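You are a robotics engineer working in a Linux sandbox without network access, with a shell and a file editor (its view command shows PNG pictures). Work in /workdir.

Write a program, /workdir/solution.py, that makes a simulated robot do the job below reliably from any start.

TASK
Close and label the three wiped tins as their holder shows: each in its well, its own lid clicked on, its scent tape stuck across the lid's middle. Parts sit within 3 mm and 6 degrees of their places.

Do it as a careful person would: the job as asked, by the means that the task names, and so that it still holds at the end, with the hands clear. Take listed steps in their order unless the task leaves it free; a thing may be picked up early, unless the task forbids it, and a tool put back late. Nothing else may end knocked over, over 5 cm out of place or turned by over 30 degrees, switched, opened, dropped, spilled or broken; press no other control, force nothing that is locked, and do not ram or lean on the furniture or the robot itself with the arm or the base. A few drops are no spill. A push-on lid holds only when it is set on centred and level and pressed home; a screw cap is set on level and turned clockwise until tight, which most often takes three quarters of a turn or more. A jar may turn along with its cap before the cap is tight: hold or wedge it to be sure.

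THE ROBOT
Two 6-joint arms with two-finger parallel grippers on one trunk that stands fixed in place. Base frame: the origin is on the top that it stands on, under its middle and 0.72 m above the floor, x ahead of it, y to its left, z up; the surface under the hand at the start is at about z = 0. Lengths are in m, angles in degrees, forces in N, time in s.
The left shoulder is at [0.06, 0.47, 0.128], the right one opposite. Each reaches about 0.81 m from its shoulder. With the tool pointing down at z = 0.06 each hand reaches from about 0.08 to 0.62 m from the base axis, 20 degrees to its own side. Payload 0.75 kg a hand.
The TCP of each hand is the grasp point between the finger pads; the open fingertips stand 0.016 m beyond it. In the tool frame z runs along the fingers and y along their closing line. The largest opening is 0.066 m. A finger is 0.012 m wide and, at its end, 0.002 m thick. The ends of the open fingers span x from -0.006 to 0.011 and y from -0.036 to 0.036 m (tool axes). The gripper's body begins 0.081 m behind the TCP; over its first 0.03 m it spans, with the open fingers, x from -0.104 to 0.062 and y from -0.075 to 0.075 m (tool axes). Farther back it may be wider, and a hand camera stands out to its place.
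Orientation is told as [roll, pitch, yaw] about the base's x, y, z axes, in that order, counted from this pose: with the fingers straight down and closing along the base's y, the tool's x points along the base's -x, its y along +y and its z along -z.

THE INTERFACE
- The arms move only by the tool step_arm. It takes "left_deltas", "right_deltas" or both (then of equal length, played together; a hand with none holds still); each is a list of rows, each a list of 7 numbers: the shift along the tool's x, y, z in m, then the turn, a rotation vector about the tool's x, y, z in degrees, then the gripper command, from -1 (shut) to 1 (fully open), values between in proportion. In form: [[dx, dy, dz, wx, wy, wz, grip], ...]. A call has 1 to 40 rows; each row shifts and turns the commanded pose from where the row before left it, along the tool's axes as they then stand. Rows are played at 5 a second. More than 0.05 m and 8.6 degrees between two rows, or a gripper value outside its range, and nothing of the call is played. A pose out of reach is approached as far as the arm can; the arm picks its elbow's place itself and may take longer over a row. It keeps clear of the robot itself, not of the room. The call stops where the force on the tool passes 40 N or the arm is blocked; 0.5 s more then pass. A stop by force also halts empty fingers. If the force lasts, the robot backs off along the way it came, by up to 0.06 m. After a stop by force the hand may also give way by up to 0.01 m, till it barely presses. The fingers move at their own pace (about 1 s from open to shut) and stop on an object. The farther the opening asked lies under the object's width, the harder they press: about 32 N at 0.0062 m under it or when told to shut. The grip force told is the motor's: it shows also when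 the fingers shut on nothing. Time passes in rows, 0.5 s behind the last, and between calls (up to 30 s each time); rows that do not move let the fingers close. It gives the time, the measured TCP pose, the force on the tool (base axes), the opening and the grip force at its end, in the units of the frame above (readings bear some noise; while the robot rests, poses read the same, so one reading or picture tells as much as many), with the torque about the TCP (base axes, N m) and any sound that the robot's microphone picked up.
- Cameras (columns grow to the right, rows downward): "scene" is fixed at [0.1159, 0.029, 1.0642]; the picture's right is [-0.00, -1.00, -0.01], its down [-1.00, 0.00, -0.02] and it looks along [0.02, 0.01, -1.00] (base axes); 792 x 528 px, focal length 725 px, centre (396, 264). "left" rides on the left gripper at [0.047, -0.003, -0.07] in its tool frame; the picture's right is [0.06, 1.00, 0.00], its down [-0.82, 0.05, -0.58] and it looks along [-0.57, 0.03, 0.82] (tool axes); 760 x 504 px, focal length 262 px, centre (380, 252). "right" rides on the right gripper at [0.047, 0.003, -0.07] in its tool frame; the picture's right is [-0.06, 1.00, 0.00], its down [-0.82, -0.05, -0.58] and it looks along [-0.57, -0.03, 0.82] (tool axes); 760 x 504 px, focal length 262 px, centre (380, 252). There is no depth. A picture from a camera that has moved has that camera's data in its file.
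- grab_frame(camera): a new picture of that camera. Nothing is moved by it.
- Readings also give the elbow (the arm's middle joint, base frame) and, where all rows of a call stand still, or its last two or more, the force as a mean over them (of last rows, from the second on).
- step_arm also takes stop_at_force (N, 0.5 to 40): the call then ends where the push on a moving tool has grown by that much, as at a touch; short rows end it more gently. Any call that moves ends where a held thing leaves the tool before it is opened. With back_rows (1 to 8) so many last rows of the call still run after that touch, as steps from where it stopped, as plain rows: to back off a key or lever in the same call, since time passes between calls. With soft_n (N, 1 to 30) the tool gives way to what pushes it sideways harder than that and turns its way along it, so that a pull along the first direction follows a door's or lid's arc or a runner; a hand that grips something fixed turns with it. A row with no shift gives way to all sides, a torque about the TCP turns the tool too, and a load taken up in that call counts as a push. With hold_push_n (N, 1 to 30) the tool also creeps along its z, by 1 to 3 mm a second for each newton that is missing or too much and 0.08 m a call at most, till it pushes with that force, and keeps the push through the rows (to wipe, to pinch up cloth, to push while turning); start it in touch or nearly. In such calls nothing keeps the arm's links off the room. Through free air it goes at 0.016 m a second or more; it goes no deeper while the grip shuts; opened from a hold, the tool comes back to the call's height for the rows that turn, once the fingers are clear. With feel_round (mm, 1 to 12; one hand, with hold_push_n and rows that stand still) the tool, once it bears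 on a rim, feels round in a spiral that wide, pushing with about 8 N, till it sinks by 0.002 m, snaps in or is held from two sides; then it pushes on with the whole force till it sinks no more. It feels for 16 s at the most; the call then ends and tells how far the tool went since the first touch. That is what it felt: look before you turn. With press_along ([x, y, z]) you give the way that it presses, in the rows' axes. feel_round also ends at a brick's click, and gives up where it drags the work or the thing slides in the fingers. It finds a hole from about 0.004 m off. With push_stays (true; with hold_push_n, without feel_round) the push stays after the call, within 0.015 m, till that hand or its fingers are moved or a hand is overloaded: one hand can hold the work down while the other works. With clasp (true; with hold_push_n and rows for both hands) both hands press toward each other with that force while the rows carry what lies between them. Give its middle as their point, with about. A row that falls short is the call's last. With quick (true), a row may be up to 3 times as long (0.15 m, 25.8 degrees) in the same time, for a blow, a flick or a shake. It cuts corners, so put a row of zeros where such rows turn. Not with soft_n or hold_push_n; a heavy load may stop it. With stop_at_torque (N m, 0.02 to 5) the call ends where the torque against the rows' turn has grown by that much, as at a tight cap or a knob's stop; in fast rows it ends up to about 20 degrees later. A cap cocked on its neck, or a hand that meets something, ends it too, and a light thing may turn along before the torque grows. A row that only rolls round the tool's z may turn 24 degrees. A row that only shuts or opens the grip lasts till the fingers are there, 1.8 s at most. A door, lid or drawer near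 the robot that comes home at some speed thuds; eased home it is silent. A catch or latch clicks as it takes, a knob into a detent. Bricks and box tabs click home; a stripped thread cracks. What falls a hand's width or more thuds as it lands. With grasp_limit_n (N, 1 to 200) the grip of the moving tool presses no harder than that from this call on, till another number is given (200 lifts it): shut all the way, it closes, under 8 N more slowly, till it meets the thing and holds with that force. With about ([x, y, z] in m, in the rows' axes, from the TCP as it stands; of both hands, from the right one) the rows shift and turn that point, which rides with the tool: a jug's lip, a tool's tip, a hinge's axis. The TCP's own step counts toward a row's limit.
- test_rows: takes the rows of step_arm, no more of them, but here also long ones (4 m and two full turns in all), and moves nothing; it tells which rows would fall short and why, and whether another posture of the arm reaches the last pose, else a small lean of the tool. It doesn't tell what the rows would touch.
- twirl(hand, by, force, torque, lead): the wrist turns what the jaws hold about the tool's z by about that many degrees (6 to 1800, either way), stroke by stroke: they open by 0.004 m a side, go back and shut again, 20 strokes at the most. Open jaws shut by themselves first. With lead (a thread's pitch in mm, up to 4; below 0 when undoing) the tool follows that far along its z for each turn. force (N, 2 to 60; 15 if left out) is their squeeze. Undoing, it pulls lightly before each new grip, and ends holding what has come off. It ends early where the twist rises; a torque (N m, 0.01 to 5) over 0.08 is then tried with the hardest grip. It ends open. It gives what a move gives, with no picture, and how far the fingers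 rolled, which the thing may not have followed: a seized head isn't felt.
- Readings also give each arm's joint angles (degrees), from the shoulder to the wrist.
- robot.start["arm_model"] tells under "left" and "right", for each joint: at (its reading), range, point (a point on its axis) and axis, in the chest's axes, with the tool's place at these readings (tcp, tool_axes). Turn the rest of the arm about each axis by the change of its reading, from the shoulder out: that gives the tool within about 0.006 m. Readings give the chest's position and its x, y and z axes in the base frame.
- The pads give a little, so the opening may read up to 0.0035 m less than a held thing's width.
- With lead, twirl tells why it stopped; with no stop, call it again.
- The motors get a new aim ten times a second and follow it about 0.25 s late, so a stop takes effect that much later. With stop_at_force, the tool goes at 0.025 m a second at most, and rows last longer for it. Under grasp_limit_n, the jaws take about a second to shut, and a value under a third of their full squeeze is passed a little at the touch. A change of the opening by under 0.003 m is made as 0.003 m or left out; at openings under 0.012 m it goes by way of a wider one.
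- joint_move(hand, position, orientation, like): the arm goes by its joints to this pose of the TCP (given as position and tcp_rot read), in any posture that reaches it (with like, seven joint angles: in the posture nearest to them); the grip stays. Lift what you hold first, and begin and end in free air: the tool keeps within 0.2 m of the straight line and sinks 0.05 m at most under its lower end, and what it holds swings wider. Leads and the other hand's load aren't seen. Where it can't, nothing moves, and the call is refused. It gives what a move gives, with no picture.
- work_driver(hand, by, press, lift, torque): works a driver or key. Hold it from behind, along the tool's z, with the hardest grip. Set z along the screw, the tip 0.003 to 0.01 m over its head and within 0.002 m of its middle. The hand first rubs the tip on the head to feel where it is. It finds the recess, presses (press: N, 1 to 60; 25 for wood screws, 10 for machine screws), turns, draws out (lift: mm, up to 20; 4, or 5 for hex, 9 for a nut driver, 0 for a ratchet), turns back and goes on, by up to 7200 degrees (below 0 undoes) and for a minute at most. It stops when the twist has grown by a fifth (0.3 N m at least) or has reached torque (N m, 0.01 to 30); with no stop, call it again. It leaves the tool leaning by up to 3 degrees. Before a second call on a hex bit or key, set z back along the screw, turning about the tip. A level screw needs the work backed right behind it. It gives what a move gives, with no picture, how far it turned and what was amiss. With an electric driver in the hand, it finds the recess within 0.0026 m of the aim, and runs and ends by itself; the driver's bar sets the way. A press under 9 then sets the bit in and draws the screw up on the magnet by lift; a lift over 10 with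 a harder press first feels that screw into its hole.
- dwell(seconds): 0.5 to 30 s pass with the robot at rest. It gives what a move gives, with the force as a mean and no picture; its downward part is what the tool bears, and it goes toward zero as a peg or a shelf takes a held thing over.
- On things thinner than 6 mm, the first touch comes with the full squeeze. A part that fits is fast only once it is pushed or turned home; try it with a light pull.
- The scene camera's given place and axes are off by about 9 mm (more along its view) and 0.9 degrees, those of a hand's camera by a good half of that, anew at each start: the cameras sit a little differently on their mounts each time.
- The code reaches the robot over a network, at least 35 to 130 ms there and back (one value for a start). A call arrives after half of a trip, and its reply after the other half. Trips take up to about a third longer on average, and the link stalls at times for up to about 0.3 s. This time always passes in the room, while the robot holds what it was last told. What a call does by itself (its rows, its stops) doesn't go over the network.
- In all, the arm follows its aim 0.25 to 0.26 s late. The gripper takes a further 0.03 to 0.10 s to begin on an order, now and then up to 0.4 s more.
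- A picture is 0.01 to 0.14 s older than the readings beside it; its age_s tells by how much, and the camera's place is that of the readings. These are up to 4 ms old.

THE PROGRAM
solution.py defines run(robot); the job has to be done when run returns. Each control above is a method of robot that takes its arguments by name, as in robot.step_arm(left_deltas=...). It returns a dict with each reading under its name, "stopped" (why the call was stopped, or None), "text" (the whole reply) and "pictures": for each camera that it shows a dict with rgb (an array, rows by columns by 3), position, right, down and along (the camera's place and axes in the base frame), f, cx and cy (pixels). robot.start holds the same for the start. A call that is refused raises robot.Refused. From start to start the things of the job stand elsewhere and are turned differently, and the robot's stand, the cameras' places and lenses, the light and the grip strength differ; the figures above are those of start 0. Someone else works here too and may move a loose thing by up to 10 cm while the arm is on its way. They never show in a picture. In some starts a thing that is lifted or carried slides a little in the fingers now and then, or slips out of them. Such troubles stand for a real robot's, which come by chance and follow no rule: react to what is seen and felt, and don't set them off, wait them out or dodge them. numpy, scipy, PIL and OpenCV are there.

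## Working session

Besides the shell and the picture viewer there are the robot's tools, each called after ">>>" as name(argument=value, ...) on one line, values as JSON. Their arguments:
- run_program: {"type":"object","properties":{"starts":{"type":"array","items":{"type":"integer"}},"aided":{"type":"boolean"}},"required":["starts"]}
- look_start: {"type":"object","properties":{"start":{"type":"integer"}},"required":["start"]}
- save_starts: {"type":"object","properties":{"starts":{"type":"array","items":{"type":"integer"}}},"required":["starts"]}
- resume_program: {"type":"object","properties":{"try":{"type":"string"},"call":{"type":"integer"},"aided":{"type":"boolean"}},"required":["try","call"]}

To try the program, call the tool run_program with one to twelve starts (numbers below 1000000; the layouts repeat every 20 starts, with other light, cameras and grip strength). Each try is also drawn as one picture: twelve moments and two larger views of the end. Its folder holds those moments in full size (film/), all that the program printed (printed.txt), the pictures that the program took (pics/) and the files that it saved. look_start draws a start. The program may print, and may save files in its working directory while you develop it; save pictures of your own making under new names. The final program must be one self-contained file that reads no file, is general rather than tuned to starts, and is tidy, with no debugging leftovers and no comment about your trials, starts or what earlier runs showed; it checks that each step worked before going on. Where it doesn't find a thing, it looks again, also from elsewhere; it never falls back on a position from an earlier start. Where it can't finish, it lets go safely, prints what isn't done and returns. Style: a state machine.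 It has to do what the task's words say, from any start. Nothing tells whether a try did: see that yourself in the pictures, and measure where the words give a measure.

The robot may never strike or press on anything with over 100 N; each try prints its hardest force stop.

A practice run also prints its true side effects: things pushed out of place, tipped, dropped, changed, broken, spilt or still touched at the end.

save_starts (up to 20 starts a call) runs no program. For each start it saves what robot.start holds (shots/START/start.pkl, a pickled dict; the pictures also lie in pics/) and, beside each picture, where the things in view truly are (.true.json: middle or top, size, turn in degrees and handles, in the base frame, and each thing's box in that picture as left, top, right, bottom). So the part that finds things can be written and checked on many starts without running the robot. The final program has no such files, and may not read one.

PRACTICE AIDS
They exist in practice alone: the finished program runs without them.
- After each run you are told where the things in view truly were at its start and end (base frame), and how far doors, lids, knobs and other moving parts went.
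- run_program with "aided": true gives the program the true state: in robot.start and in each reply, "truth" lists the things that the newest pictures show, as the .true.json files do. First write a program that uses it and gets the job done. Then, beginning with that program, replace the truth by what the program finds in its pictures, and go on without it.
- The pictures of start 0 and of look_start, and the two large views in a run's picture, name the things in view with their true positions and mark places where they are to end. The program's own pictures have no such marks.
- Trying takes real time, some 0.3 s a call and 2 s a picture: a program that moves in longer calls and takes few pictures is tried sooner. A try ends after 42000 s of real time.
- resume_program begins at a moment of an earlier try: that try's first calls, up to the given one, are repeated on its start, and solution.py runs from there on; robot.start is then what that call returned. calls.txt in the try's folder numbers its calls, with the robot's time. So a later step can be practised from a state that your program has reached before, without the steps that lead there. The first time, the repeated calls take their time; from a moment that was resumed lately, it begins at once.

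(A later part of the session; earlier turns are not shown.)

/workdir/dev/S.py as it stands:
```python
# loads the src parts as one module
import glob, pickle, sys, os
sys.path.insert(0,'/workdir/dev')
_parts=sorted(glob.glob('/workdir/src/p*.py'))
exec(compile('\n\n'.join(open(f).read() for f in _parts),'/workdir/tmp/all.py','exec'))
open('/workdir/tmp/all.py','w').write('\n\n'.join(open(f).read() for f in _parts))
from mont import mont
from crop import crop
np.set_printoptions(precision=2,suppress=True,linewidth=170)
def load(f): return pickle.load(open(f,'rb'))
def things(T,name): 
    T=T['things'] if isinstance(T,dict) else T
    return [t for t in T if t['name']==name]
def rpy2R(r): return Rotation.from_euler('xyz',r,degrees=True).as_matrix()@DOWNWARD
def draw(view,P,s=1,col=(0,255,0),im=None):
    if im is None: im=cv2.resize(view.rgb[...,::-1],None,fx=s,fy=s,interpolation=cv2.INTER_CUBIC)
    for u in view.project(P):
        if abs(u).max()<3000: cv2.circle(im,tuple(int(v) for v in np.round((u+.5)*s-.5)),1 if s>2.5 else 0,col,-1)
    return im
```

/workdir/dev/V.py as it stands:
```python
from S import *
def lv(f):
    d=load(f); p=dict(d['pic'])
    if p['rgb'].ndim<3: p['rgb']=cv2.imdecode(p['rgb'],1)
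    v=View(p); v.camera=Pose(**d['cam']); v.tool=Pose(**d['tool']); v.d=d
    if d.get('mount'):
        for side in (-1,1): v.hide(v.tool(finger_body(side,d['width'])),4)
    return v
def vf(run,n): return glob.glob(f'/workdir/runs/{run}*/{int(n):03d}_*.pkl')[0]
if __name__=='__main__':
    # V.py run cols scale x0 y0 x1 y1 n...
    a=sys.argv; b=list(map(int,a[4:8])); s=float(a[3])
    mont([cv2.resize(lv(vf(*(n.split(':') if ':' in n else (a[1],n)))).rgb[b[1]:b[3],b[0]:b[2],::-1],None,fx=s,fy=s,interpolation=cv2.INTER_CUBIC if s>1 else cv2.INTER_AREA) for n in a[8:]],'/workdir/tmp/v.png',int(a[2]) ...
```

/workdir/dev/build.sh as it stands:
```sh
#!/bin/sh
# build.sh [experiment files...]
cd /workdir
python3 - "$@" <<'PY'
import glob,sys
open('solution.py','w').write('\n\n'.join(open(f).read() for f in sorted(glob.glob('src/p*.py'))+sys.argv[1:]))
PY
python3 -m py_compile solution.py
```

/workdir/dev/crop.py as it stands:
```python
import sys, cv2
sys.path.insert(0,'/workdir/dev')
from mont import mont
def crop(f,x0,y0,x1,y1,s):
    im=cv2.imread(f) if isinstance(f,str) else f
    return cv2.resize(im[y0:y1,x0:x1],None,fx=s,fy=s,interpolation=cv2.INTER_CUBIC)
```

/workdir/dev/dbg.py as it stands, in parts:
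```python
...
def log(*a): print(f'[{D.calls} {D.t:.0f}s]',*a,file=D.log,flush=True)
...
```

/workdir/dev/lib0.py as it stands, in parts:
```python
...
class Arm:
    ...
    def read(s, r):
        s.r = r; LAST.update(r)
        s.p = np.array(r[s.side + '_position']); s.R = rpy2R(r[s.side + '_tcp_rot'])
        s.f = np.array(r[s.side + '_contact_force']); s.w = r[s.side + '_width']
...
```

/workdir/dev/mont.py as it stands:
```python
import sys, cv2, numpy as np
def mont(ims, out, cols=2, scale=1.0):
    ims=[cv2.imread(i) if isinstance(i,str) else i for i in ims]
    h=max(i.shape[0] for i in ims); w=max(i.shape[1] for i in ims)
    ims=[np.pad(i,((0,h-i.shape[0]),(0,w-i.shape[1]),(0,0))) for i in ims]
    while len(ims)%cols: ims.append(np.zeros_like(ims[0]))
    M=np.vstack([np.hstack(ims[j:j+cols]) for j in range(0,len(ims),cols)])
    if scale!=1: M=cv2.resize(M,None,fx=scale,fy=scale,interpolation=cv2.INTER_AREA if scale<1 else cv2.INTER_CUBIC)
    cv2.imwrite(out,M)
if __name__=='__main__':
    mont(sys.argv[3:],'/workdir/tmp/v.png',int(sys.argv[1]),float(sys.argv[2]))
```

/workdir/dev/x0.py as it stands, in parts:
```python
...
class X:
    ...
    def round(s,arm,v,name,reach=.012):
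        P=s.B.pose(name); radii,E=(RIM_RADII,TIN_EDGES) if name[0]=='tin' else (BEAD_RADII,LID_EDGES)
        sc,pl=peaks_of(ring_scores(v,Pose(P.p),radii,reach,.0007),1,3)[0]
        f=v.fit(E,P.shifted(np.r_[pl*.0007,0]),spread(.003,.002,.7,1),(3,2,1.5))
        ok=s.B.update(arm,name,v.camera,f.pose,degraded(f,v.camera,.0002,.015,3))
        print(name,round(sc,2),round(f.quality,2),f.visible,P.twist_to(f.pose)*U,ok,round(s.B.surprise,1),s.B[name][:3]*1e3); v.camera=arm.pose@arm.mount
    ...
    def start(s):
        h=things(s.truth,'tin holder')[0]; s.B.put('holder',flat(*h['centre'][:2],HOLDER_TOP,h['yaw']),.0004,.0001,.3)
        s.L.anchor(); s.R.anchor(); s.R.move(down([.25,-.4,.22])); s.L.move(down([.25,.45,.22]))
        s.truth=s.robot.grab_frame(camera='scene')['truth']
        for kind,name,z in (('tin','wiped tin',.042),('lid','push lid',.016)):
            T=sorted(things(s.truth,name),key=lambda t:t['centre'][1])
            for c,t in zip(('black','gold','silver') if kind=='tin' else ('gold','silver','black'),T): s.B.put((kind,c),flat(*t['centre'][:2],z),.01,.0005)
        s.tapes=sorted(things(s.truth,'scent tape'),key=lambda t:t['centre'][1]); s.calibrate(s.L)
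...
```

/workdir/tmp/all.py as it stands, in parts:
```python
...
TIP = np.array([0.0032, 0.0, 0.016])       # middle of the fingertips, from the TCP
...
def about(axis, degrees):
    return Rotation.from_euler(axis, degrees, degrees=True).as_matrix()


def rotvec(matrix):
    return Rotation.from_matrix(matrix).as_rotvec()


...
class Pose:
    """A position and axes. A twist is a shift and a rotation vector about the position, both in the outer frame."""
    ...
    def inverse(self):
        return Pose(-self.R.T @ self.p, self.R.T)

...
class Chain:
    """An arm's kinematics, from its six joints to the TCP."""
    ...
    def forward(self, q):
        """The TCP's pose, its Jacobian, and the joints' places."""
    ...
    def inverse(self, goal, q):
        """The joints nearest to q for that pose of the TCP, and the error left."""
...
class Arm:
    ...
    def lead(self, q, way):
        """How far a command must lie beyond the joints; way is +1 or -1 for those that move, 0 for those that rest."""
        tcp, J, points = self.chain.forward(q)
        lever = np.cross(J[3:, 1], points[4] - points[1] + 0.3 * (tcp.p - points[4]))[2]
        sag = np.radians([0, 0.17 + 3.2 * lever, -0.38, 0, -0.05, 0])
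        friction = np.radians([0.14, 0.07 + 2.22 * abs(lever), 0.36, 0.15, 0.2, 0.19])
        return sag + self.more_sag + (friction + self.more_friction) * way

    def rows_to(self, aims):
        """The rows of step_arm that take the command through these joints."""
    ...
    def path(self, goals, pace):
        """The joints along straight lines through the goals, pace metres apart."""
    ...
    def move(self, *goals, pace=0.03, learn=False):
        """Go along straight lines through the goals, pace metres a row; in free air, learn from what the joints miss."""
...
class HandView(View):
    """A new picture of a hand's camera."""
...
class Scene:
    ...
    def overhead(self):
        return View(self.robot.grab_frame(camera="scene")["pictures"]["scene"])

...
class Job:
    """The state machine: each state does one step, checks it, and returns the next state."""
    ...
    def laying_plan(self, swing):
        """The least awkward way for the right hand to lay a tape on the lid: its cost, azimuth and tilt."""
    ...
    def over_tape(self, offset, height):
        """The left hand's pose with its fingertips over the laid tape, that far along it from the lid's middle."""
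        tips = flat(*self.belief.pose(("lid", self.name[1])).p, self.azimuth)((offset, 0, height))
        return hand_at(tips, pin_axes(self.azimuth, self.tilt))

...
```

View /workdir/tmp/v1.png

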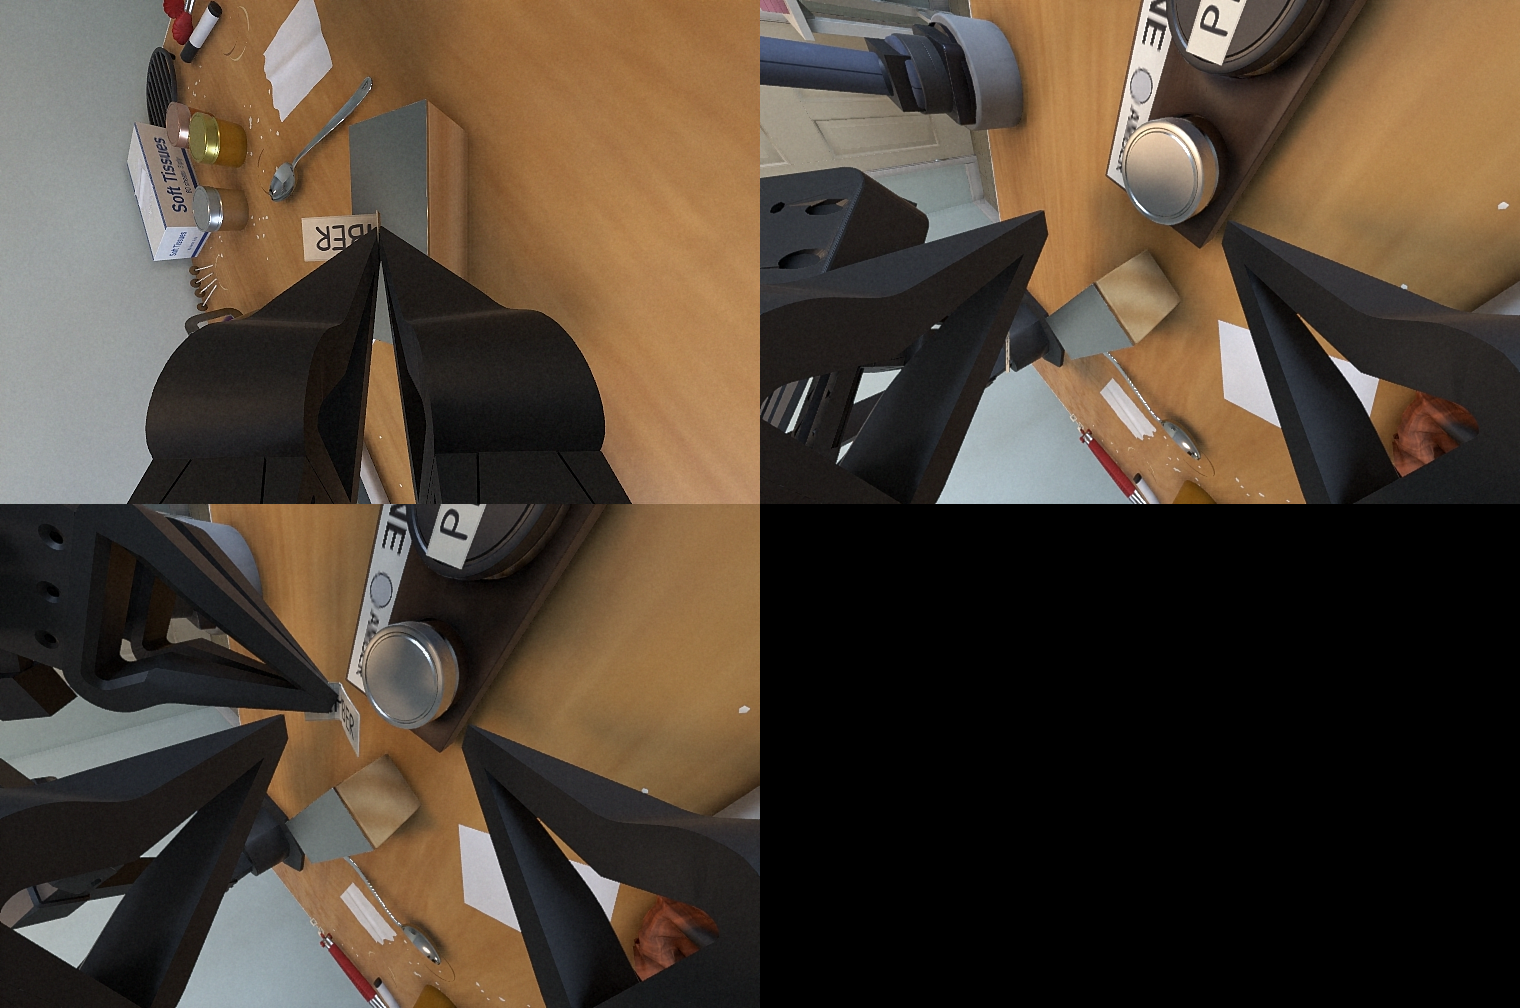

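View /workdir/tmp/v.png

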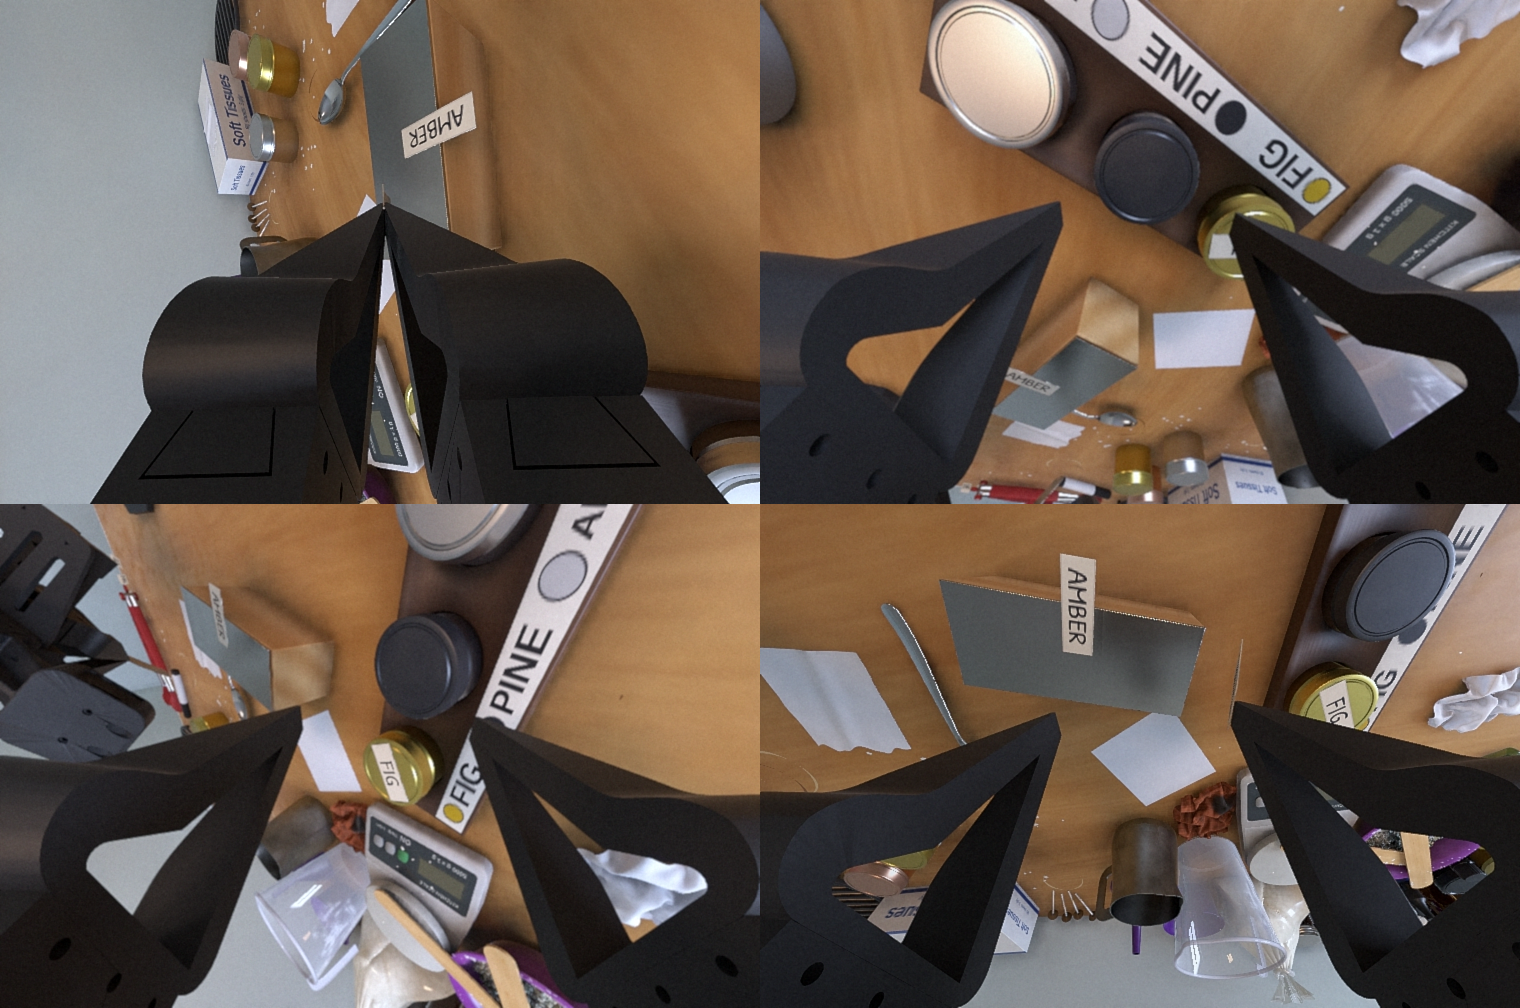

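```bash
cd /workdir/dev && cat m1.py; python3 m1.py 035_start6 402 424 | cut -c1-200; echo; python3 m1.py 035_start10 358 392 | cut -c1-200; grep -h "grip right 0 " ../runs/035_*/log.txt ../runs/033_*/log.txt | awk '{print $NF}' | tr -d ']' | tr '\n' ' '
```

```text
from S import *
np.set_printoptions(precision=1)
d=glob.glob(f'/workdir/runs/{sys.argv[1]}')[0]; M=load(d+'/moves.pkl'); st=load('/workdir/shots/0/start.pkl')
class A: more_sag=more_friction=0
U=np.array([1e3,1e3,1e3,57.3,57.3,57.3])
for c,side,fn,ln,q0,qg,q,aim,miss in M:
    if int(sys.argv[2])<=c<=int(sys.argv[3]):
        a=A(); a.chain=Chain(st['arm_model'][side],np.array(st['chest position']))
        print(c,side[0],fn,'miss',(miss*U)[:3],'want',np.round(np.degrees(qg-q0)*10).astype(int),'short',np.round(np.degrees(qg-q)*10).astype(int),'aim-q-sag',np.round(np.degrees(aim-q-Arm.lead(a,q,0))*10).astype(int),np.round(np.degrees(q)).astype(int))
402 l rise miss [ 0.9 -0.1 -2. ] want [  0 -17 -14 -32  20  41] short [ 0  3  2  5 -5 -6] aim-q-sag [ -1 -10  -3   5   2  -4] [ 43  -5 127  52  38   9]
403 l rise miss [-0.1  0.1 -1.5] want [  0 -19 -20 -34  26  44] short [-1  2  1  4 -1 -4] aim-q-sag [ -2 -11  -3   5   6  -2] [ 43  -7 124  48  40  14]
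404 l travel miss [ 0.8  0.5 -1.7] want [-282 -251  -31 -451  490   14] short [ 2  3  1 -4 -2  1] aim-q-sag [-1 -7 -3 -3  5  1] [ 15 -32 121   3  90  15]
405 r rise miss [ 0.5  0.2 -0.5] want [  0  -7 -10   2  17  -2] short [ 0  1 -2  0  1  0] aim-q-sag [ -1 -11  -7   4   6  -3] [  70   21   89   -6   32 -101]
406 r travel miss [ 0.6 -1.8 -0.4] want [  59  102 -175 -105  792 1148] short [ 0  0  2 -3  2  2] aim-q-sag [ 1 12  3  0  3  2] [ 76  31  71 -16 111  14]
408 r peel miss [ 1.  -1.1 -0.5] want [ 48  48  27 -97 -12 102] short [-1  3 -1 -2  4  1] aim-q-sag [ 0 14 -1 -4  5  0] [ 81  35  74 -26 109  24]
410 r settle miss [-0.  -1.1 -1. ] want [-4  5  4 -3 -3  1] short [ 1  2  2 -3  2  0] aim-q-sag [-2 13  2 -4  2 -1] [ 80  36  74 -26 109  24]
411 r settle miss [ 0.1 -1.4  0.6] want [ 1  2  2 -3  2  0] short [ 0 -1  2 -1  1  2] aim-q-sag [ 1 11  3 -4  6  0] [ 81  36  74 -26 109  24]
412 r settle miss [ 0.1 -0.  -1.1] want [ 0 -1  2 -1  1  2] short [ 0  2 -1  1  0  2] aim-q-sag [ -1 -10   1  -3   6   2] [ 81  36  75 -26 109  24]
413 r settle miss [ 0.1 -1.4  1.2] want [ 0  2 -1  1  0  2] short [ 0 -3  4 -1  0  1] aim-q-sag [-1  9 -1 -1  3  2] [ 81  36  74 -26 109  24]
414 r settle miss [ 0.1 -0.   0.5] want [ 0 -3  4 -1  0  1] short [-1 -1  0  1  0 -1] aim-q-sag [ -1 -13   3  -2   4   0] [ 81  36  75 -26 109  24]
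415 r peel miss [-0.6 -1.  -0.7] want [-13   6  20  -3 -30  -1] short [ 1 -2  5  0 -3  1] aim-q-sag [-2  8  7 -2 -1 -3] [ 79  37  76 -27 106  24]
416 r settle miss [ 0.7 -1.3 -0.5] want [ 1 -2  5  0 -3  1] short [ 0 -1  4 -2 -2  0] aim-q-sag [  1 -14   7  -2   0   1] [ 79  37  76 -26 106  24]
417 r settle miss [ 0.7 -1.3 -0.5] want [ 0 -1  4 -2 -2  0] short [ 0 -1  4 -2 -2  0] aim-q-sag [ -1 -14   9  -4  -2  -1] [ 79  37  76 -26 106  24]
418 r settle miss [ 0.3  0.5 -0.4] want [ 0 -1  4 -2 -2  0] short [ 0  3 -4  0  4  0] aim-q-sag [ -1 -10   3  -3   3  -2] [ 79  36  77 -27 106  24]
419 r settle miss [0.1 0.4 0. ] want [ 0  3 -4  0  4  0] short [ 0  2 -3  1  3  0] aim-q-sag [-1 13 -5  0  8 -1] [ 79  36  77 -27 106  24]
421 r peel miss [-0.1  0.4  0.8] want [  0 -35 -48 -13  75 -38] short [ 0  0 -3  1  2  2] aim-q-sag [ -1 -11  -6  -3   8  -1] [ 79  33  72 -29 114  20]
423 l travel miss [ 0.5 -1.5  0.4] want [ 309  725 -622  349   95 -438] short [ 0  1 -2  2 -1  2] aim-q-sag [ 1 13 -7  5  5  2] [ 46  40  59  38  99 -29]

358 l rise miss [ 0.2 -1.3 -1.1] want [  0  -6 -18   0  21  13] short [ 0  3 -3  2  0  0] aim-q-sag [  1 -11  -9   2   4   3] [ 44  36  63  28  91 -13]
359 l rise miss [ 1.5 -2.  -2.4] want [  0  -6 -26   1  27  16] short [ 0  5 -3  1 -3  2] aim-q-sag [  1  -9 -10   2   1   4] [ 44  35  61  28  94 -11]
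360 l travel miss [ 0.5 -0.7 -1.2] want [-280 -665  602 -310  -36  328] short [ 0  3  0  1 -1  1] aim-q-sag [-2 -3  1  0  4  1] [ 16 -32 121  -3  90  21]
361 r rise miss [-0.3 -0.1  0.8] want [  0 -12 -13  21  16 -29] short [ 1 -1  1 -1  0  1] aim-q-sag [  0 -13  -3   1   2  -4] [ 78  19  95 -50  40  -9]
362 r travel miss [-0.7 -2.3  0.7] want [  13  225 -389  239  739  205] short [ 2 -2  6 -5  2  6] aim-q-sag [ 2  9 10 -3 -2  3] [ 80  41  55 -25 114  11]
364 r peel miss [ 0.5 -2.1  2.4] want [  38   39   49 -104  -21  100] short [ 1 -4  6 -7  2  5] aim-q-sag [ 2  8 10 -5 -2  2] [ 83  46  59 -35 112  20]
366 r settle miss [ 1.3 -0.9  1.8] want [-3 -2 10 -8 -4  6] short [-1  1 -3 -4  6  1] aim-q-sag [ -3 -12   1  -3   2  -2] [ 83  45  61 -35 111  21]
367 r settle miss [ 1.4 -0.9  0.1] want [-1  1 -3 -4  6  1] short [ 0 -2  6 -3 -4  0] aim-q-sag [-3  9  1 -4 -1 -2] [ 83  46  60 -35 112  21]
368 r settle miss [ 0.8 -1.2  0.6] want [ 0 -2  6 -3 -4  0] short [ 0 -3  5 -2 -2  2] aim-q-sag [ -2 -16   9  -4  -4  -1] [ 83  46  60 -35 112  21]
369 r settle miss [ 0.7 -1.2  0.6] want [ 0 -3  5 -2 -2  2] short [ 0 -3  5 -2 -2  2] aim-q-sag [ -2 -17  12  -5  -5   0] [ 83  46  60 -35 112  21]
370 r settle miss [-0.5 -0.2  0.8] want [ 0 -3  5 -2 -2  2] short [ 0 -1  0  1  1  0] aim-q-sag [ -1 -17   9  -4  -2  -1] [ 83  45  60 -36 111  21]
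371 r peel miss [-1.2  0.2  0.6] want [-15   4  18  -3 -26   2] short [ 1  1 -2  0  3  2] aim-q-sag [-2 10  7 -4  0  1] [ 81  46  62 -36 108  21]
372 r settle miss [-0.8  0.2  1.2] want [ 1  1 -2  0  3  2] short [ 1 -2  1  0  0  1] aim-q-sag [ 1  7  1 -2  1 -1] [ 81  46  62 -36 109  21]
373 r settle miss [-0.7  0.2  0.7] want [ 1 -2  1  0  0  1] short [ 1 -1  0  0  0  0] aim-q-sag [  2 -17   5  -2  -1  -1] [ 81  46  62 -36 109  21]
374 r settle miss [ 0.8 -0.8 -1.4] want [ 1 -1  0  0  0  0] short [-1  1  1  0  0 -1] aim-q-sag [  0 -15   6  -2  -1  -3] [ 82  46  62 -36 109  21]
375 r settle miss [0.  1.  0.1] want [-1  1  1  0  0 -1] short [ 0  2 -4 -1  1  2] aim-q-sag [-3 10  5 -3  0 -1] [ 81  46  63 -36 108  21]
376 r settle miss [0.  1.1 0.4] want [ 0  2 -4 -1  1  2] short [ 0  2 -5  0  2  2] aim-q-sag [-1 11 -4 -4  3  1] [ 81  46  63 -36 108  21]
377 r settle miss [-0.1 -1.1 -0.3] want [ 0  2 -5  0  2  2] short [ 0 -3  6  0 -3  2] aim-q-sag [-1  8  4 -3 -1  2] [ 81  46  62 -36 109  21]
379 r peel miss [ 0.1  0.7 -0.4] want [  0 -32 -49 -23  64 -54] short [ 0  3 -3 -2  2  0] aim-q-sag [ -1 -13  -3  -7   2  -2] [ 82  42  57 -39 116  16]
381 l travel miss [-6.3 -8.9  0.2] want [ 288  438 -153  459 -302 -237] short [ 9  6 -1 21 -4 11] aim-q-sag [12 17 -7 21 -4 10] [ 44  11 106  40  60  -4]
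383 l travel miss [-7.9 -7.5  3. ] want [11  6 -2 24 -4 12] short [11 -2  2 16 -4 12] aim-q-sag [13 10 -4 17 -4 14] [ 43  12 106  41  60  -4]
385 l rise miss [-1.5 -0.8  3.1] want [  0 -12 -14 -10  19  21] short [ 1 -5  3  5 -3  1] aim-q-sag [  1 -16  -3   3   2   4] [ 43  11 104  39  62  -2]
386 l rise miss [-1.8 -0.9  2.9] want [ 0 -7 -9 -5 12 12] short [ 2 -4  2  4 -1  2] aim-q-sag [  2 -15  -5   2   4   4] [ 43  11 103  38  64  -1]
387 l travel miss [-0.1  0.1 -1.9] want [-274 -427  184 -415  264  220] short [-2  2  2  2 -1 -3] aim-q-sag [-4 -4  3  0  4 -3] [ 16 -32 121  -3  90  22]
388 r travel miss [ 0.1  1.3 -0.4] want [ -96 -240  421  -17 -194   42] short [ 2  4 -3 -2  2  0] aim-q-sag [ -1 -10   5  -6  -1  -2] [ 72  17  99 -41  96  20]
389 l travel miss [ 0.2 -1.   1. ] want [ 503  532 -391    2 -139 -153] short [ 0  0 -3  0  1 -2] aim-q-sag [ 3 14 -9  1  6 -3] [66 21 82 -3 76  6]
391 l travel miss [-1.4  1.9 -2.1] want [-137 -221  405  454 -432  186] short [ 1 -2  7  3 -5  0] aim-q-sag [ -1 -12   8   4  -5   0] [ 52  -1 122  42  34  25]
74.9 76.9 75.8 69.5 70.9  74.1 76.6 74.1 72.1  72.7 73.8 76.4 70.8 68.8 68.6 69.6 74.8 68.7 75.1 75.3 68.6 73.1 79.7 78.2 74.9 73.8 71.4 70.2 71.3  72.1 70.3 74.2 69.5 69.1 70.7 74.3 75.2  71.1 77.2 72.9 74.6 69.1 70.2 
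```

```bash
cd /workdir/dev && cat > m16.py <<'EOF'
from S import *
np.set_printoptions(precision=1,suppress=True)
st=load('/workdir/shots/0/start.pkl'); ch=Chain(st['arm_model']['right'],np.array(st['chest position']))
for d in sorted(sum((glob.glob(f'/workdir/runs/{r}_*') for r in sys.argv[1:]),[])):
    M=load(d+'/moves.pkl'); M=[m for m in M if m[1]=='right']
    for a,b in zip(M,M[1:]):
        if b[2]=='peel' and a[2] in('settle','peel') and ch.forward(b[6])[0].p[2]-ch.forward(b[4])[0].p[2]>.03:
            p,q=ch.forward(a[6])[0],ch.forward(b[4])[0]
            print(d[-12:],b[0],'tilt %.0f'%np.degrees(np.arcsin(-p.R[2,2])),'y_z %.2f'%p.R[2,1],'x_z %.2f'%p.R[2,0],'moved in grip',(q(TIP)-p(TIP))*1e3,'tool',(q(TIP)-p(TIP))@p.R*1e3,'dq',np.degrees(b[4]-a[6]),'miss',a[8][:3]*1e3)
EOF
python3 m16.py 035 | cut -c1-200
```

```text
/035_start10 314 tilt 36 y_z -0.80 x_z -0.04 moved in grip [2.4 0.2 6.6] tool [-0.9 -6.7 -2.1] dq [ 0.  -0.5 -0.1 -0.8  1.  -0.3] miss [1.3 1.  1. ]
/035_start10 379 tilt 39 y_z -0.72 x_z 0.30 moved in grip [1.5 0.  7.3] tool [ 1.3 -6.2 -3.9] dq [ 0.2 -0.5 -0.1 -1.1  0.6  0.1] miss [-0.1 -1.1 -0.3]
/035_start10 485 tilt 55 y_z -0.57 x_z -0.05 moved in grip [2.  1.  7.1] tool [-1.7 -5.4 -4.7] dq [-0.2 -1.2  0.2 -0.4 -0.3  0.1] miss [ 0.4 -0.   0.4]
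/035_start12 269 tilt 38 y_z -0.79 x_z -0.01 moved in grip [-0.3 -0.4  0.1] tool [ 0.4  0.1 -0.3] dq [0.1 0.  0.  0.1 0.2 0.1] miss [ 0.1  0.  -0. ]
/035_start12 329 tilt 49 y_z -0.66 x_z -0.01 moved in grip [-0.4 -0.3  1.5] tool [ 0.4 -0.8 -1.4] dq [ 0.1  0.1 -0.4  0.2  0.8  0. ] miss [ 0.1 -0.4  0. ]
/035_start12 384 tilt 38 y_z -0.78 x_z -0.01 moved in grip [4.7 0.8 3.4] tool [-1.2 -5.5  1.6] dq [-0.3  0.   0.1 -1.4  0.5  0.3] miss [ 0.  -0.  -0.2]
s/035_start5 322 tilt 35 y_z -0.82 x_z 0.02 moved in grip [0.5 0.5 5.5] tool [-0.2 -4.8 -2.6] dq [-0.  -0.8 -0.  -0.   0.2 -0. ] miss [0.3 0.2 0.7]
s/035_start5 389 tilt 56 y_z -0.55 x_z 0.02 moved in grip [1.6 1.6 8.1] tool [-1.1 -6.  -5.7] dq [-0.2 -1.  -0.1  0.  -0.2 -0.1] miss [0.5 0.8 0.9]
s/035_start5 456 tilt 46 y_z -0.70 x_z 0.02 moved in grip [1.4 1.6 3.6] tool [-1.2 -3.7 -1.4] dq [-0.1 -0.1 -0.4 -0.2  0.3  0. ] miss [-0.8 -1.4 -1.2]
s/035_start6 296 tilt 52 y_z -0.61 x_z -0.01 moved in grip [0.5 1.1 2.9] tool [-1.2 -1.9 -2.2] dq [ 0.1 -0.5  0.1 -0.4 -0.1 -0.1] miss [0.3 0.6 0.2]
s/035_start6 359 tilt 49 y_z -0.62 x_z 0.19 moved in grip [0.  0.6 9.8] tool [ 1.4 -5.9 -7.7] dq [ 0.2 -1.3  0.1 -0.3  0.2  0.2] miss [0.5 0.7 1.1]
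s/035_start6 421 tilt 43 y_z -0.62 x_z 0.38 moved in grip [2.1 0.  3.6] tool [ 0.1 -3.8 -1.8] dq [-0.   0.1 -0.5 -0.7  0.8  0. ] miss [0.1 0.4 0. ]
s/035_start8 298 tilt 36 y_z -0.80 x_z -0.03 moved in grip [ 3.1 -0.1  4.6] tool [ 0.3 -5.5 -0.3] dq [-0.5 -0.8  0.  -0.5  0.5 -0.4] miss [-0.2 -0.1  0.1]
s/035_start8 363 tilt 46 y_z -0.69 x_z -0.03 moved in grip [1.7 0.2 7.9] tool [-0.5 -6.7 -4.5] dq [-0.1 -1.2 -0.  -0.3  0.5 -0.2] miss [0.1 0.1 0.8]
s/035_start8 424 tilt 36 y_z -0.80 x_z -0.03 moved in grip [-0.4  0.6  1.4] tool [-0.7 -0.9 -1.2] dq [ 0.  -0.5  0.1  0.  -0.2  0. ] miss [-0.3 -0.5 -0.1]
s/035_start9 285 tilt 32 y_z -0.85 x_z 0.01 moved in grip [ 0.1  1.  -0.2] tool [-1.   0.   0.3] dq [-0.1 -0.1  0.2 -0.5 -0.4  0. ] miss [ 0.4 -0.2  0.3]
s/035_start9 342 tilt 52 y_z -0.62 x_z 0.04 moved in grip [ 0.8 -0.4 -0.8] tool [ 0.4 -0.1  1.1] dq [-0.1  0.1  0.1 -0.1 -0.1 -0. ] miss [ 0.1 -0.2  0.1]
s/035_start9 406 tilt 31 y_z -0.85 x_z 0.02 moved in grip [-0.3 -1.1 -0.1] tool [ 1.1  0.3 -0.3] dq [ 0.1 -0.1  0.1  0.2  0.1 -0.2] miss [-0.1  0.2 -0.2]
```

```bash
cd /workdir/dev && python3 V.py 035_start6 3 3 280 150 460 310 75 76 78; python3 - <<'EOF'
from V import *
for n in (75,76,78):
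    d=lv(vf('035_start6',n)).d; T=d['truth']; T=T['things'] if isinstance(T,dict) else T
    for t in T:
        if t['name']=='scent tape' : print(n,{k:v for k,v in t.items() if k not in('box',)})
    print(Pose(**d['other'])(TIP),np.round(Pose(**d['other']).R,2))
EOF
```

```text
75 {'name': 'scent tape', 'centre': [0.271, 0.197, 0.05], 'size': [0.048, 0.018, 0.0], 'yaw': 76.0, 'tilt': 0, 'foot_top_z': [0.05, 0.05]}
75 {'name': 'scent tape', 'centre': [0.27, 0.119, 0.05], 'size': [0.048, 0.018, 0.0], 'yaw': 91.0, 'tilt': 0, 'foot_top_z': [0.05, 0.05]}
75 {'name': 'scent tape', 'centre': [0.227, -0.13, 0.07], 'size': [0.048, 0.018, 0.0], 'yaw': -23.0, 'tilt': 0, 'foot_top_z': [0.07, 0.071]}
[ 0.2  -0.11  0.09] [[-0.6  -0.76  0.26]
 [-0.69  0.32 -0.65]
 [ 0.4  -0.57 -0.72]]
76 {'name': 'scent tape', 'centre': [0.271, 0.197, 0.05], 'size': [0.048, 0.018, 0.0], 'yaw': 76.0, 'tilt': 0, 'foot_top_z': [0.05, 0.05]}
76 {'name': 'scent tape', 'centre': [0.27, 0.119, 0.05], 'size': [0.048, 0.018, 0.0], 'yaw': 91.0, 'tilt': 0, 'foot_top_z': [0.05, 0.05]}
76 {'name': 'scent tape', 'centre': [0.226, -0.13, 0.132], 'size': [0.048, 0.018, 0.0], 'yaw': -23.0, 'tilt': 30, 'foot_top_z': [0.124, 0.14]}
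[ 0.21 -0.12  0.13] [[-0.6  -0.75  0.27]
 [-0.69  0.31 -0.66]
 [ 0.41 -0.58 -0.7 ]]
78 {'name': 'scent tape', 'centre': [0.271, 0.197, 0.05], 'size': [0.048, 0.018, 0.0], 'yaw': 76.0, 'tilt': 0, 'foot_top_z': [0.05, 0.05]}
78 {'name': 'scent tape', 'centre': [0.27, 0.119, 0.05], 'size': [0.048, 0.018, 0.0], 'yaw': 91.0, 'tilt': 0, 'foot_top_z': [0.05, 0.05]}
78 {'name': 'scent tape', 'centre': [0.275, 0.04, 0.102], 'size': [0.048, 0.018, 0.0], 'yaw': 15.0, 'tilt': 32, 'foot_top_z': [0.093, 0.11]}
[0.26 0.04 0.1 ] [[-0.08 -0.76  0.64]
 [-0.91 -0.21 -0.36]
 [ 0.4  -0.61 -0.68]]
```

View /workdir/tmp/v.png

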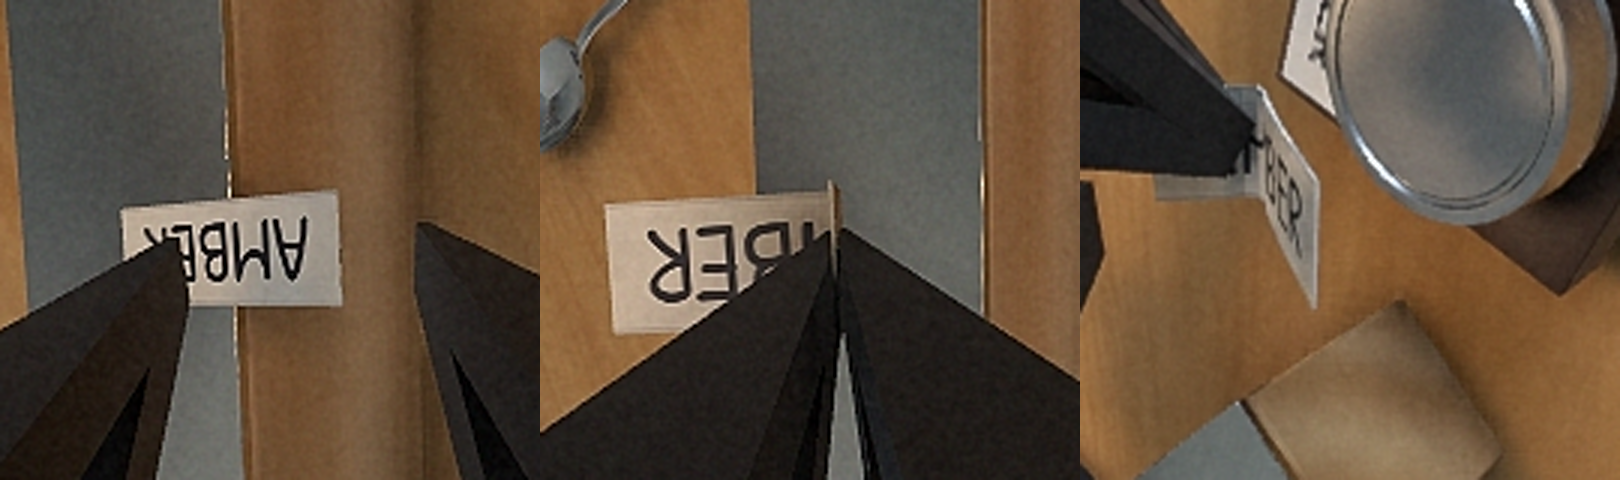

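```bash
cd /workdir/dev && cat > m17.py <<'EOF'
from S import *
import re
np.set_printoptions(precision=1,suppress=True)
for d in sorted(sum((glob.glob(f'/workdir/runs/{r}_*') for r in sys.argv[1:]),[])):
    L=open(d+'/log.txt').read()
    for f in sorted(glob.glob(d+'/state_*_lower.pkl')):
        s=load(f); J=s['job']; H=Pose(**J['held'][1])
        hinge=H((-.008,0,0)); ax=H.R[:,0]
        cs=[np.dot(hinge-np.array([x,0,.016]),ax)*1e3 for x in (-.002,.0084)]
        pre=sorted(glob.glob(d+'/state_*_lay.pkl')); pre=[p for p in pre if p<f][-1]; H0=Pose(**load(pre)['job']['held'][1])
        src=Pose(**J['source'][1]); tilt=np.degrees(np.arcsin(-(src.R@about('y',-J['swing']))[2,2]))
        print(d[-11:],J['name'][1],'swing',J['swing'],'tilt %.0f'%tilt,'corner to hinge',np.array(cs),'d',H0.inverse()(H.p)*1e3,rotvec(H0.R.T@H.R)*57.3,'az',J['azimuth'],J['tilt'])
EOF
python3 m17.py 033 035 | sort -k4,4n -k6,6n | cut -c1-150
```

```text
/033_start0 2 swing 0 tilt 34 corner to hinge [11.5 11.5] d [2.1 0.  1.5] [-2.5  1.1  0.2] az 45 45
/033_start2 2 swing 0 tilt 34 corner to hinge [10.7 10.9] d [1.3 2.1 1.7] [-2.6 -0.2  0.9] az 45 45
/033_start3 0 swing 0 tilt 34 corner to hinge [12.1 12.4] d [2.8 0.3 2. ] [-2.8  1.2  1.4] az 75 52
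/033_start3 2 swing 0 tilt 34 corner to hinge [11.3 11.1] d [1.8 1.5 1.8] [-3.1  0.7 -1. ] az 45 45
/033_start7 0 swing 0 tilt 34 corner to hinge [12. 12.] d [2.5 0.8 2.2] [-3.7 -0.3  0.3] az 90 45
/035_start8 0 swing 0 tilt 34 corner to hinge [9.5 9.2] d [-0.1 -0.7  0.9] [-1.7  1.  -1.3] az 90 52
033_start19 0 swing 0 tilt 34 corner to hinge [11.8 11.2] d [2.1 0.  1.3] [-2.3  1.2 -3.2] az 45 45
035_start10 0 swing 0 tilt 34 corner to hinge [9.6 9.5] d [0.1 2.9 1.8] [-3.7 -0.  -0.7] az 30 45
035_start12 2 swing 0 tilt 34 corner to hinge [10.1  9.9] d [0.6 0.1 1.7] [-2.4  0.7 -1.4] az 45 45
/033_start0 0 swing 0 tilt 35 corner to hinge [12.4 11.5] d [2.9 3.2 1.6] [-2.4  3.1 -4.9] az 45 45
/033_start2 0 swing 0 tilt 35 corner to hinge [12.7 12.2] d [ 3.  -0.7  1.5] [-1.9  0.5 -2.3] az 90 52
/033_start3 1 swing 0 tilt 35 corner to hinge [11.1 11.1] d [1.7 1.6 2.2] [-3.2  1.1 -0.1] az 60 45
/033_start4 0 swing 0 tilt 35 corner to hinge [11.3 11.5] d [ 2.  -0.4  0.9] [-1.9  1.3  0.9] az 90 45
/033_start4 2 swing 0 tilt 35 corner to hinge [10.5 10.3] d [ 1.  -0.3  1.9] [-2.8  0.6 -1.5] az 45 52
/033_start7 2 swing 0 tilt 35 corner to hinge [12.  12.9] d [ 3.2 -2.   2.8] [-4.2 -1.3  4.9] az 90 52
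/035_start5 0 swing 0 tilt 35 corner to hinge [10.6  9.5] d [1.  2.2 0.7] [-2.1  2.6 -5.9] az 60 40
/035_start8 2 swing 0 tilt 35 corner to hinge [10.  10.2] d [0.6 2.7 1.6] [-2.2 -0.3  1.5] az 60 52
/035_start9 0 swing 0 tilt 35 corner to hinge [12.2 11.6] d [ 2.4 -1.2  1.5] [-2.6  0.2 -3.6] az 90 45
/035_start9 2 swing 0 tilt 35 corner to hinge [11.1 10.7] d [1.4 0.1 1.7] [-2.9 -1.3 -2.2] az 90 52
033_start10 0 swing 0 tilt 35 corner to hinge [5.8 5.8] d [-3.6 -0.4  1. ] [-2.9  0.8 -0.1] az 30 45
033_start19 1 swing 0 tilt 35 corner to hinge [9.1 9.1] d [-0.3  0.6  1.4] [-2.4  1.5  0.1] az 45 45
033_start19 2 swing 0 tilt 35 corner to hinge [12.1 11. ] d [2.4 1.6 1.7] [-2.5  1.5 -6.3] az 30 45
035_start12 0 swing 0 tilt 35 corner to hinge [11.1 10.5] d [ 1.3 -1.7  0.8] [-1.2 -0.1 -3.1] az 90 52
/035_start5 2 swing 0 tilt 45 corner to hinge [7.2 7.1] d [-3.2 -0.7  0.6] [-3.2  1.  -0.3] az 45 45
/035_start8 1 swing 0 tilt 45 corner to hinge [10.1  9.9] d [-0.4 -0.6  1.6] [-2.3 -0.4 -1.4] az 90 45
035_start12 1 swing 0 tilt 45 corner to hinge [ 9.7 10. ] d [-0.5  1.4  1.9] [-2.4 -0.4  1.8] az 45 52
/033_start5 1 swing 0 tilt 54 corner to hinge [7.3 7.4] d [-4.1  0.2  0.7] [ 0.2 -2.6  0.4] az 60 45
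/033_start5 2 swing 0 tilt 54 corner to hinge [7.9 7. ] d [-3.7  3.   0.8] [-2.   0.4 -4.5] az 45 45
/033_start0 1 swing 0 tilt 55 corner to hinge [10.4  9.2] d [-1.  3.  2.] [-2.5  2.8 -6.7] az 45 45
/033_start2 1 swing 0 tilt 55 corner to hinge [12.2 12. ] d [ 0.7 -0.9  1.9] [-2.  -0.2 -1.4] az 90 45
/033_start4 1 swing 0 tilt 55 corner to hinge [9.  9.4] d [-2.2  0.   1.6] [-2.3  0.2  2.3] az 90 45
/033_start6 0 swing 0 tilt 55 corner to hinge [10.3 11.1] d [-0.8  1.8  2. ] [-3.1  0.9  4.2] az 75 45
/033_start7 1 swing 0 tilt 55 corner to hinge [11.  11.2] d [-0.4  2.3  2.4] [-3.7 -0.5  0.9] az 45 52
/035_start5 1 swing 0 tilt 55 corner to hinge [11.3 10.5] d [-0.3  1.5  1.2] [-3.1  1.3 -4. ] az 60 45
/035_start6 0 swing 0 tilt 55 corner to hinge [8.3 8.3] d [-3.1 -0.1  1.6] [-2.   0.7 -0.3] az 75 45
/035_start9 1 swing 0 tilt 55 corner to hinge [8. 8.] d [-3.4  1.8  2.1] [-3.8  0.2  0.2] az 45 52
033_start10 2 swing 0 tilt 55 corner to hinge [9.9 9.4] d [-1.6  1.6  1.8] [-2.2  1.1 -2.4] az 90 45
033_start18 0 swing 0 tilt 55 corner to hinge [8.7 8.5] d [-2.7  1.3  1.7] [-2.9  1.4 -1.3] az 75 40
035_start10 2 swing 0 tilt 55 corner to hinge [11.7  8.4] d [-2.6 -6.6  1.4] [ -2.9  -5.3 -18.6] az 90 45
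/033_start6 1 swing 15 tilt 55 corner to hinge [11.6 14.1] d [1.5 2.1 2.3] [-3.1 -0.8 -1. ] az 90 52
/035_start6 1 swing 15 tilt 55 corner to hinge [ 9.9 12.6] d [-0.2  1.5  1.9] [-2.2 -0.1 -0.2] az 90 52
033_start18 1 swing 15 tilt 55 corner to hinge [12.8 13.9] d [2.8 3.8 3.4] [-4.7  1.3 -8.7] az 60 52
/033_start6 2 swing 30 tilt 54 corner to hinge [-0.5  4.3] d [-9.3  6.3  0.3] [-1.5  1.4 -1.8] az 15 52
033_start18 2 swing 30 tilt 55 corner to hinge [ 8.4 13.4] d [-0.5  1.2  1.6] [-2.9  0.6 -0.6] az 45 52
```

```bash
cd /workdir && ls runs/035_start10 | grep state | tail -22 | tr '\n' ' '; sed -n 378,386p runs/035_start10/calls.txt | cut -c1-400; cat > dev/x1.py <<'EOF'
RESUME='/workdir/runs/035_start10/state_0380_lay.pkl'
def lay(self):
    left=self.left
    _, self.azimuth, self.tilt = self.laying_plan(self.swing)
    for az in (60,90,75,45,30,0):
      for tilt in (52,45):
        self.azimuth,self.tilt=az,tilt
        rows=left.rows_to([q+left.lead(q,0) for q in left.path([self.over_tape(.03,.055)],.1)])
        log(az,tilt,self.robot.test_rows(left_deltas=rows)['text'][:400])
    self.azimuth,self.tilt=60,52
    left.move(self.over_tape(.03,.055)); log(left.reply['text'])
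    cv2.imwrite('scene.png',self.scene.overhead().rgb[...,::-1]); HandView(left); HandView(self.right)
    return None
Job.lay=lay
EOF
dev/build.sh dev/dbg.py dev/x1.py
```

```text
state_0384_stand_by.pkl state_0390_lay.pkl state_0392_stand_by.pkl state_0396_back_off.pkl state_0398_withdraw.pkl state_0401_peel.pkl state_0422_back_off.pkl state_0423_withdraw.pkl state_0424_peel.pkl state_0445_back_off.pkl state_0446_withdraw.pkl state_0447_peel.pkl state_0468_back_off.pkl state_0469_withdraw.pkl state_0470_peel.pkl state_0486_lay.pkl state_0498_lower.pkl state_0511_pin.pkl state_0515_release.pkl state_0519_rub.pkl state_0530_inspect.pkl state_0533_finish.pkl 378 474.8 s step_arm
379 477.6 s step_arm
380 477.6 s grab_frame
381 481.0 s step_arm
382 481.9 s joint_move
383 482.9 s step_arm
384 483.7 s joint_move
385 484.9 s step_arm
386 485.9 s step_arm
```

>>> resume_program(try="035_start10", call=380, aided=true)

```text
start 10: the program ran to its end; ended at 482 s after 16 calls; force stops 0; side effects: scent tape pine is still touched; picture: runs/036_start10/film.png
truly, at the start (base frame, m): tin holder middle [0.256, 0.076, 0.011], turned 176.0 degrees; wiped tin middle [0.335, 0.409, 0.023], turned -97.0 degrees; scent tape middle [0.24, -0.177, 0.07], turned -10.0 degrees; wiped tin middle [0.326, 0.334, 0.023], turned -97.0 degrees; scent tape middle [0.261, -0.083, 0.07], turned -17.0 degrees; wiped tin middle [0.344, 0.485, 0.023], turned -97.0 degrees; scent tape middle [0.25, -0.13, 0.07], turned -12.0 degrees; push lid middle [0.246, 0.343, 0.01], turned -97.0 degrees; push lid middle [0.265, 0.494, 0.01], turned -97.0 degrees; push lid middle [0.256, 0.419, 0.01], turned -97.0 degrees; tape block middle [0.277, -0.136, 0.035], turned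 -103.0 degrees; paper tissue middle [0.415, -0.087, 0.0], its own corners [[0.343, -0.074, 0.0], [0.397, -0.158, 0.0], [0.487, -0.101, 0.0], [0.433, -0.017, 0.0]], 100% lying open; crumpled tissue middle [0.355, 0.224, 0.009], its own corners [[0.328, 0.26, 0.006], [0.334, 0.197, 0.0], [0.382, 0.194, 0.0], [0.376, 0.249, 0.001]], 61% lying open; scale light button middle [0.462, 0.033, 0.024], slid to -0.0 (shut 0.0, open 0.001); rag middle [0.5, -0.025, 0.009], its own corners [[0.454, 0.008, 0.005], [0.473, -0.056, 0.001], [0.539, -0.059, 0.005], [0.538, 0.007, 0.006]], 56% lying open; lighter middle [0.444, 0.268, 0.006], turned -60.0 degrees
truly, at the end (base frame, m): tin holder middle [0.256, 0.076, 0.011], turned 176.0 degrees; wiped tin middle [0.335, 0.056, 0.029], turned -93.0 degrees; scent tape middle [0.335, 0.055, 0.05], turned 29.0 degrees; wiped tin middle [0.255, 0.062, 0.029], turned -146.0 degrees; scent tape middle [0.257, -0.086, 0.12], turned -18.0 degrees; wiped tin middle [0.175, 0.068, 0.029], turned -159.0 degrees; scent tape middle [0.252, -0.13, 0.07], turned -11.0 degrees; push lid middle [0.335, 0.056, 0.044], turned -108.0 degrees; push lid middle [0.255, 0.062, 0.044], turned -116.0 degrees; push lid middle [0.175, 0.068, 0.044], turned -157.0 degrees; tape block middle [0.278, -0.136, 0.035], turned -102.0 degrees; crumpled tissue middle [0.355, 0.224, 0.009], its own corners [[0.328, 0.26, 0.006], [0.334, 0.197, 0.0], [0.382, 0.194, 0.0], [0.376, 0.249, 0.001]], 61% lying open; scale power button middle [0.457, 0.067, 0.024], slid to -0.0 (shut 0.0, open 0.001); scale tare button middle [0.46, 0.05, 0.024], slid to -0.0 (shut 0.0, open 0.001); scale light button middle [0.462, 0.033, 0.024], slid to -0.0 (shut 0.0, open 0.001); paper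 tissue middle [0.415, -0.087, 0.0], its own corners [[0.343, -0.074, 0.0], [0.397, -0.158, 0.0], [0.487, -0.101, 0.0], [0.433, -0.017, 0.0]], 100% lying open
truly, parts that move: scale light button slides from 0 (shut) to 1 (open) mm: -0 at the start, -0 to -0 on the way, -0 at the end; lighter button slides from 0 (shut) to 4 (open) mm: -0 at the start, -0 to -0 on the way, -0 at the end; scale power button slides from 0 (shut) to 1 (open) mm: -0 at the start, -0 to -0 on the way, -0 at the end; scale tare button slides from 0 (shut) to 1 (open) mm: -0 at the start, -0 to -0 on the way, -0 at the end
```

```bash
cd /workdir && cat runs/036_start10/log.txt | cut -c1-330 | head -50
```

```text
[380 0s]   plan (9.534049970999893, 60, 52) swing 30
[381 0s] 60 52 every row is in reach
[382 0s] 60 45 every row is in reach
[383 0s] 90 52 every row is in reach
[384 0s] 90 45 every row is in reach
[385 0s] 75 52 every row is in reach
[386 0s] 75 45 every row is in reach
[387 0s] 45 52 every row is in reach
[388 0s] 45 45 every row is in reach
[389 0s] 30 52 every row is in reach
[390 0s] 30 45 every row is in reach
[391 0s] 0 52 every row is in reach
[392 0s] 0 45 every row is in reach
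[393 482s] t: 482.1
left_position: [0.281, 0.1049, 0.1111]
left_tcp_rot: [-35.6, 1.3, -27.3]
left_contact_force: [-4.2, 25.8, 3.5]
left_ft_torque: [-0.84, 0.49, -0.71]
left_width: 0.0639
left_gripper_force: 0.1
left_joint angles: [43.5, 11.1, 0.0, 106.1, 40.7, 60.0, -3.6]
left_elbow: [0.1439, 0.3899, 0.411]
right_position: [0.2364, -0.0609, 0.1398]
right_tcp_rot: [-49.7, 17.9, 51.3]
right_contact_force: [-1.9, -4.8, -5.4]
right_ft_torque: [0.22, -0.23, 0.55]
right_width: 0.0
right_gripper_force: 31.0
right_joint angles: [81.3, 42.1, 0.0, 57.1, -38.9, 116.6, 15.2]
right_elbow: [0.097, -0.2268, 0.3111]
left joints allow a turn about the tool's z of: [170.0, -170.0]
chest position: [-0.0001, -0.0001, 0.1281]
chest axes: [[1.0, 0.0, 0.0], [0.0, 1.0, 0.0], [0.0, 0.0, 1.0]]
[395 482s] view 66 lay
[396 482s] view 67 lay
[396 482s] end [('lid', 0), ('lid', 1), ('lid', 2), ('tape', 0), ('tin', 0), ('tin', 1), ('tin', 2)] {}
```

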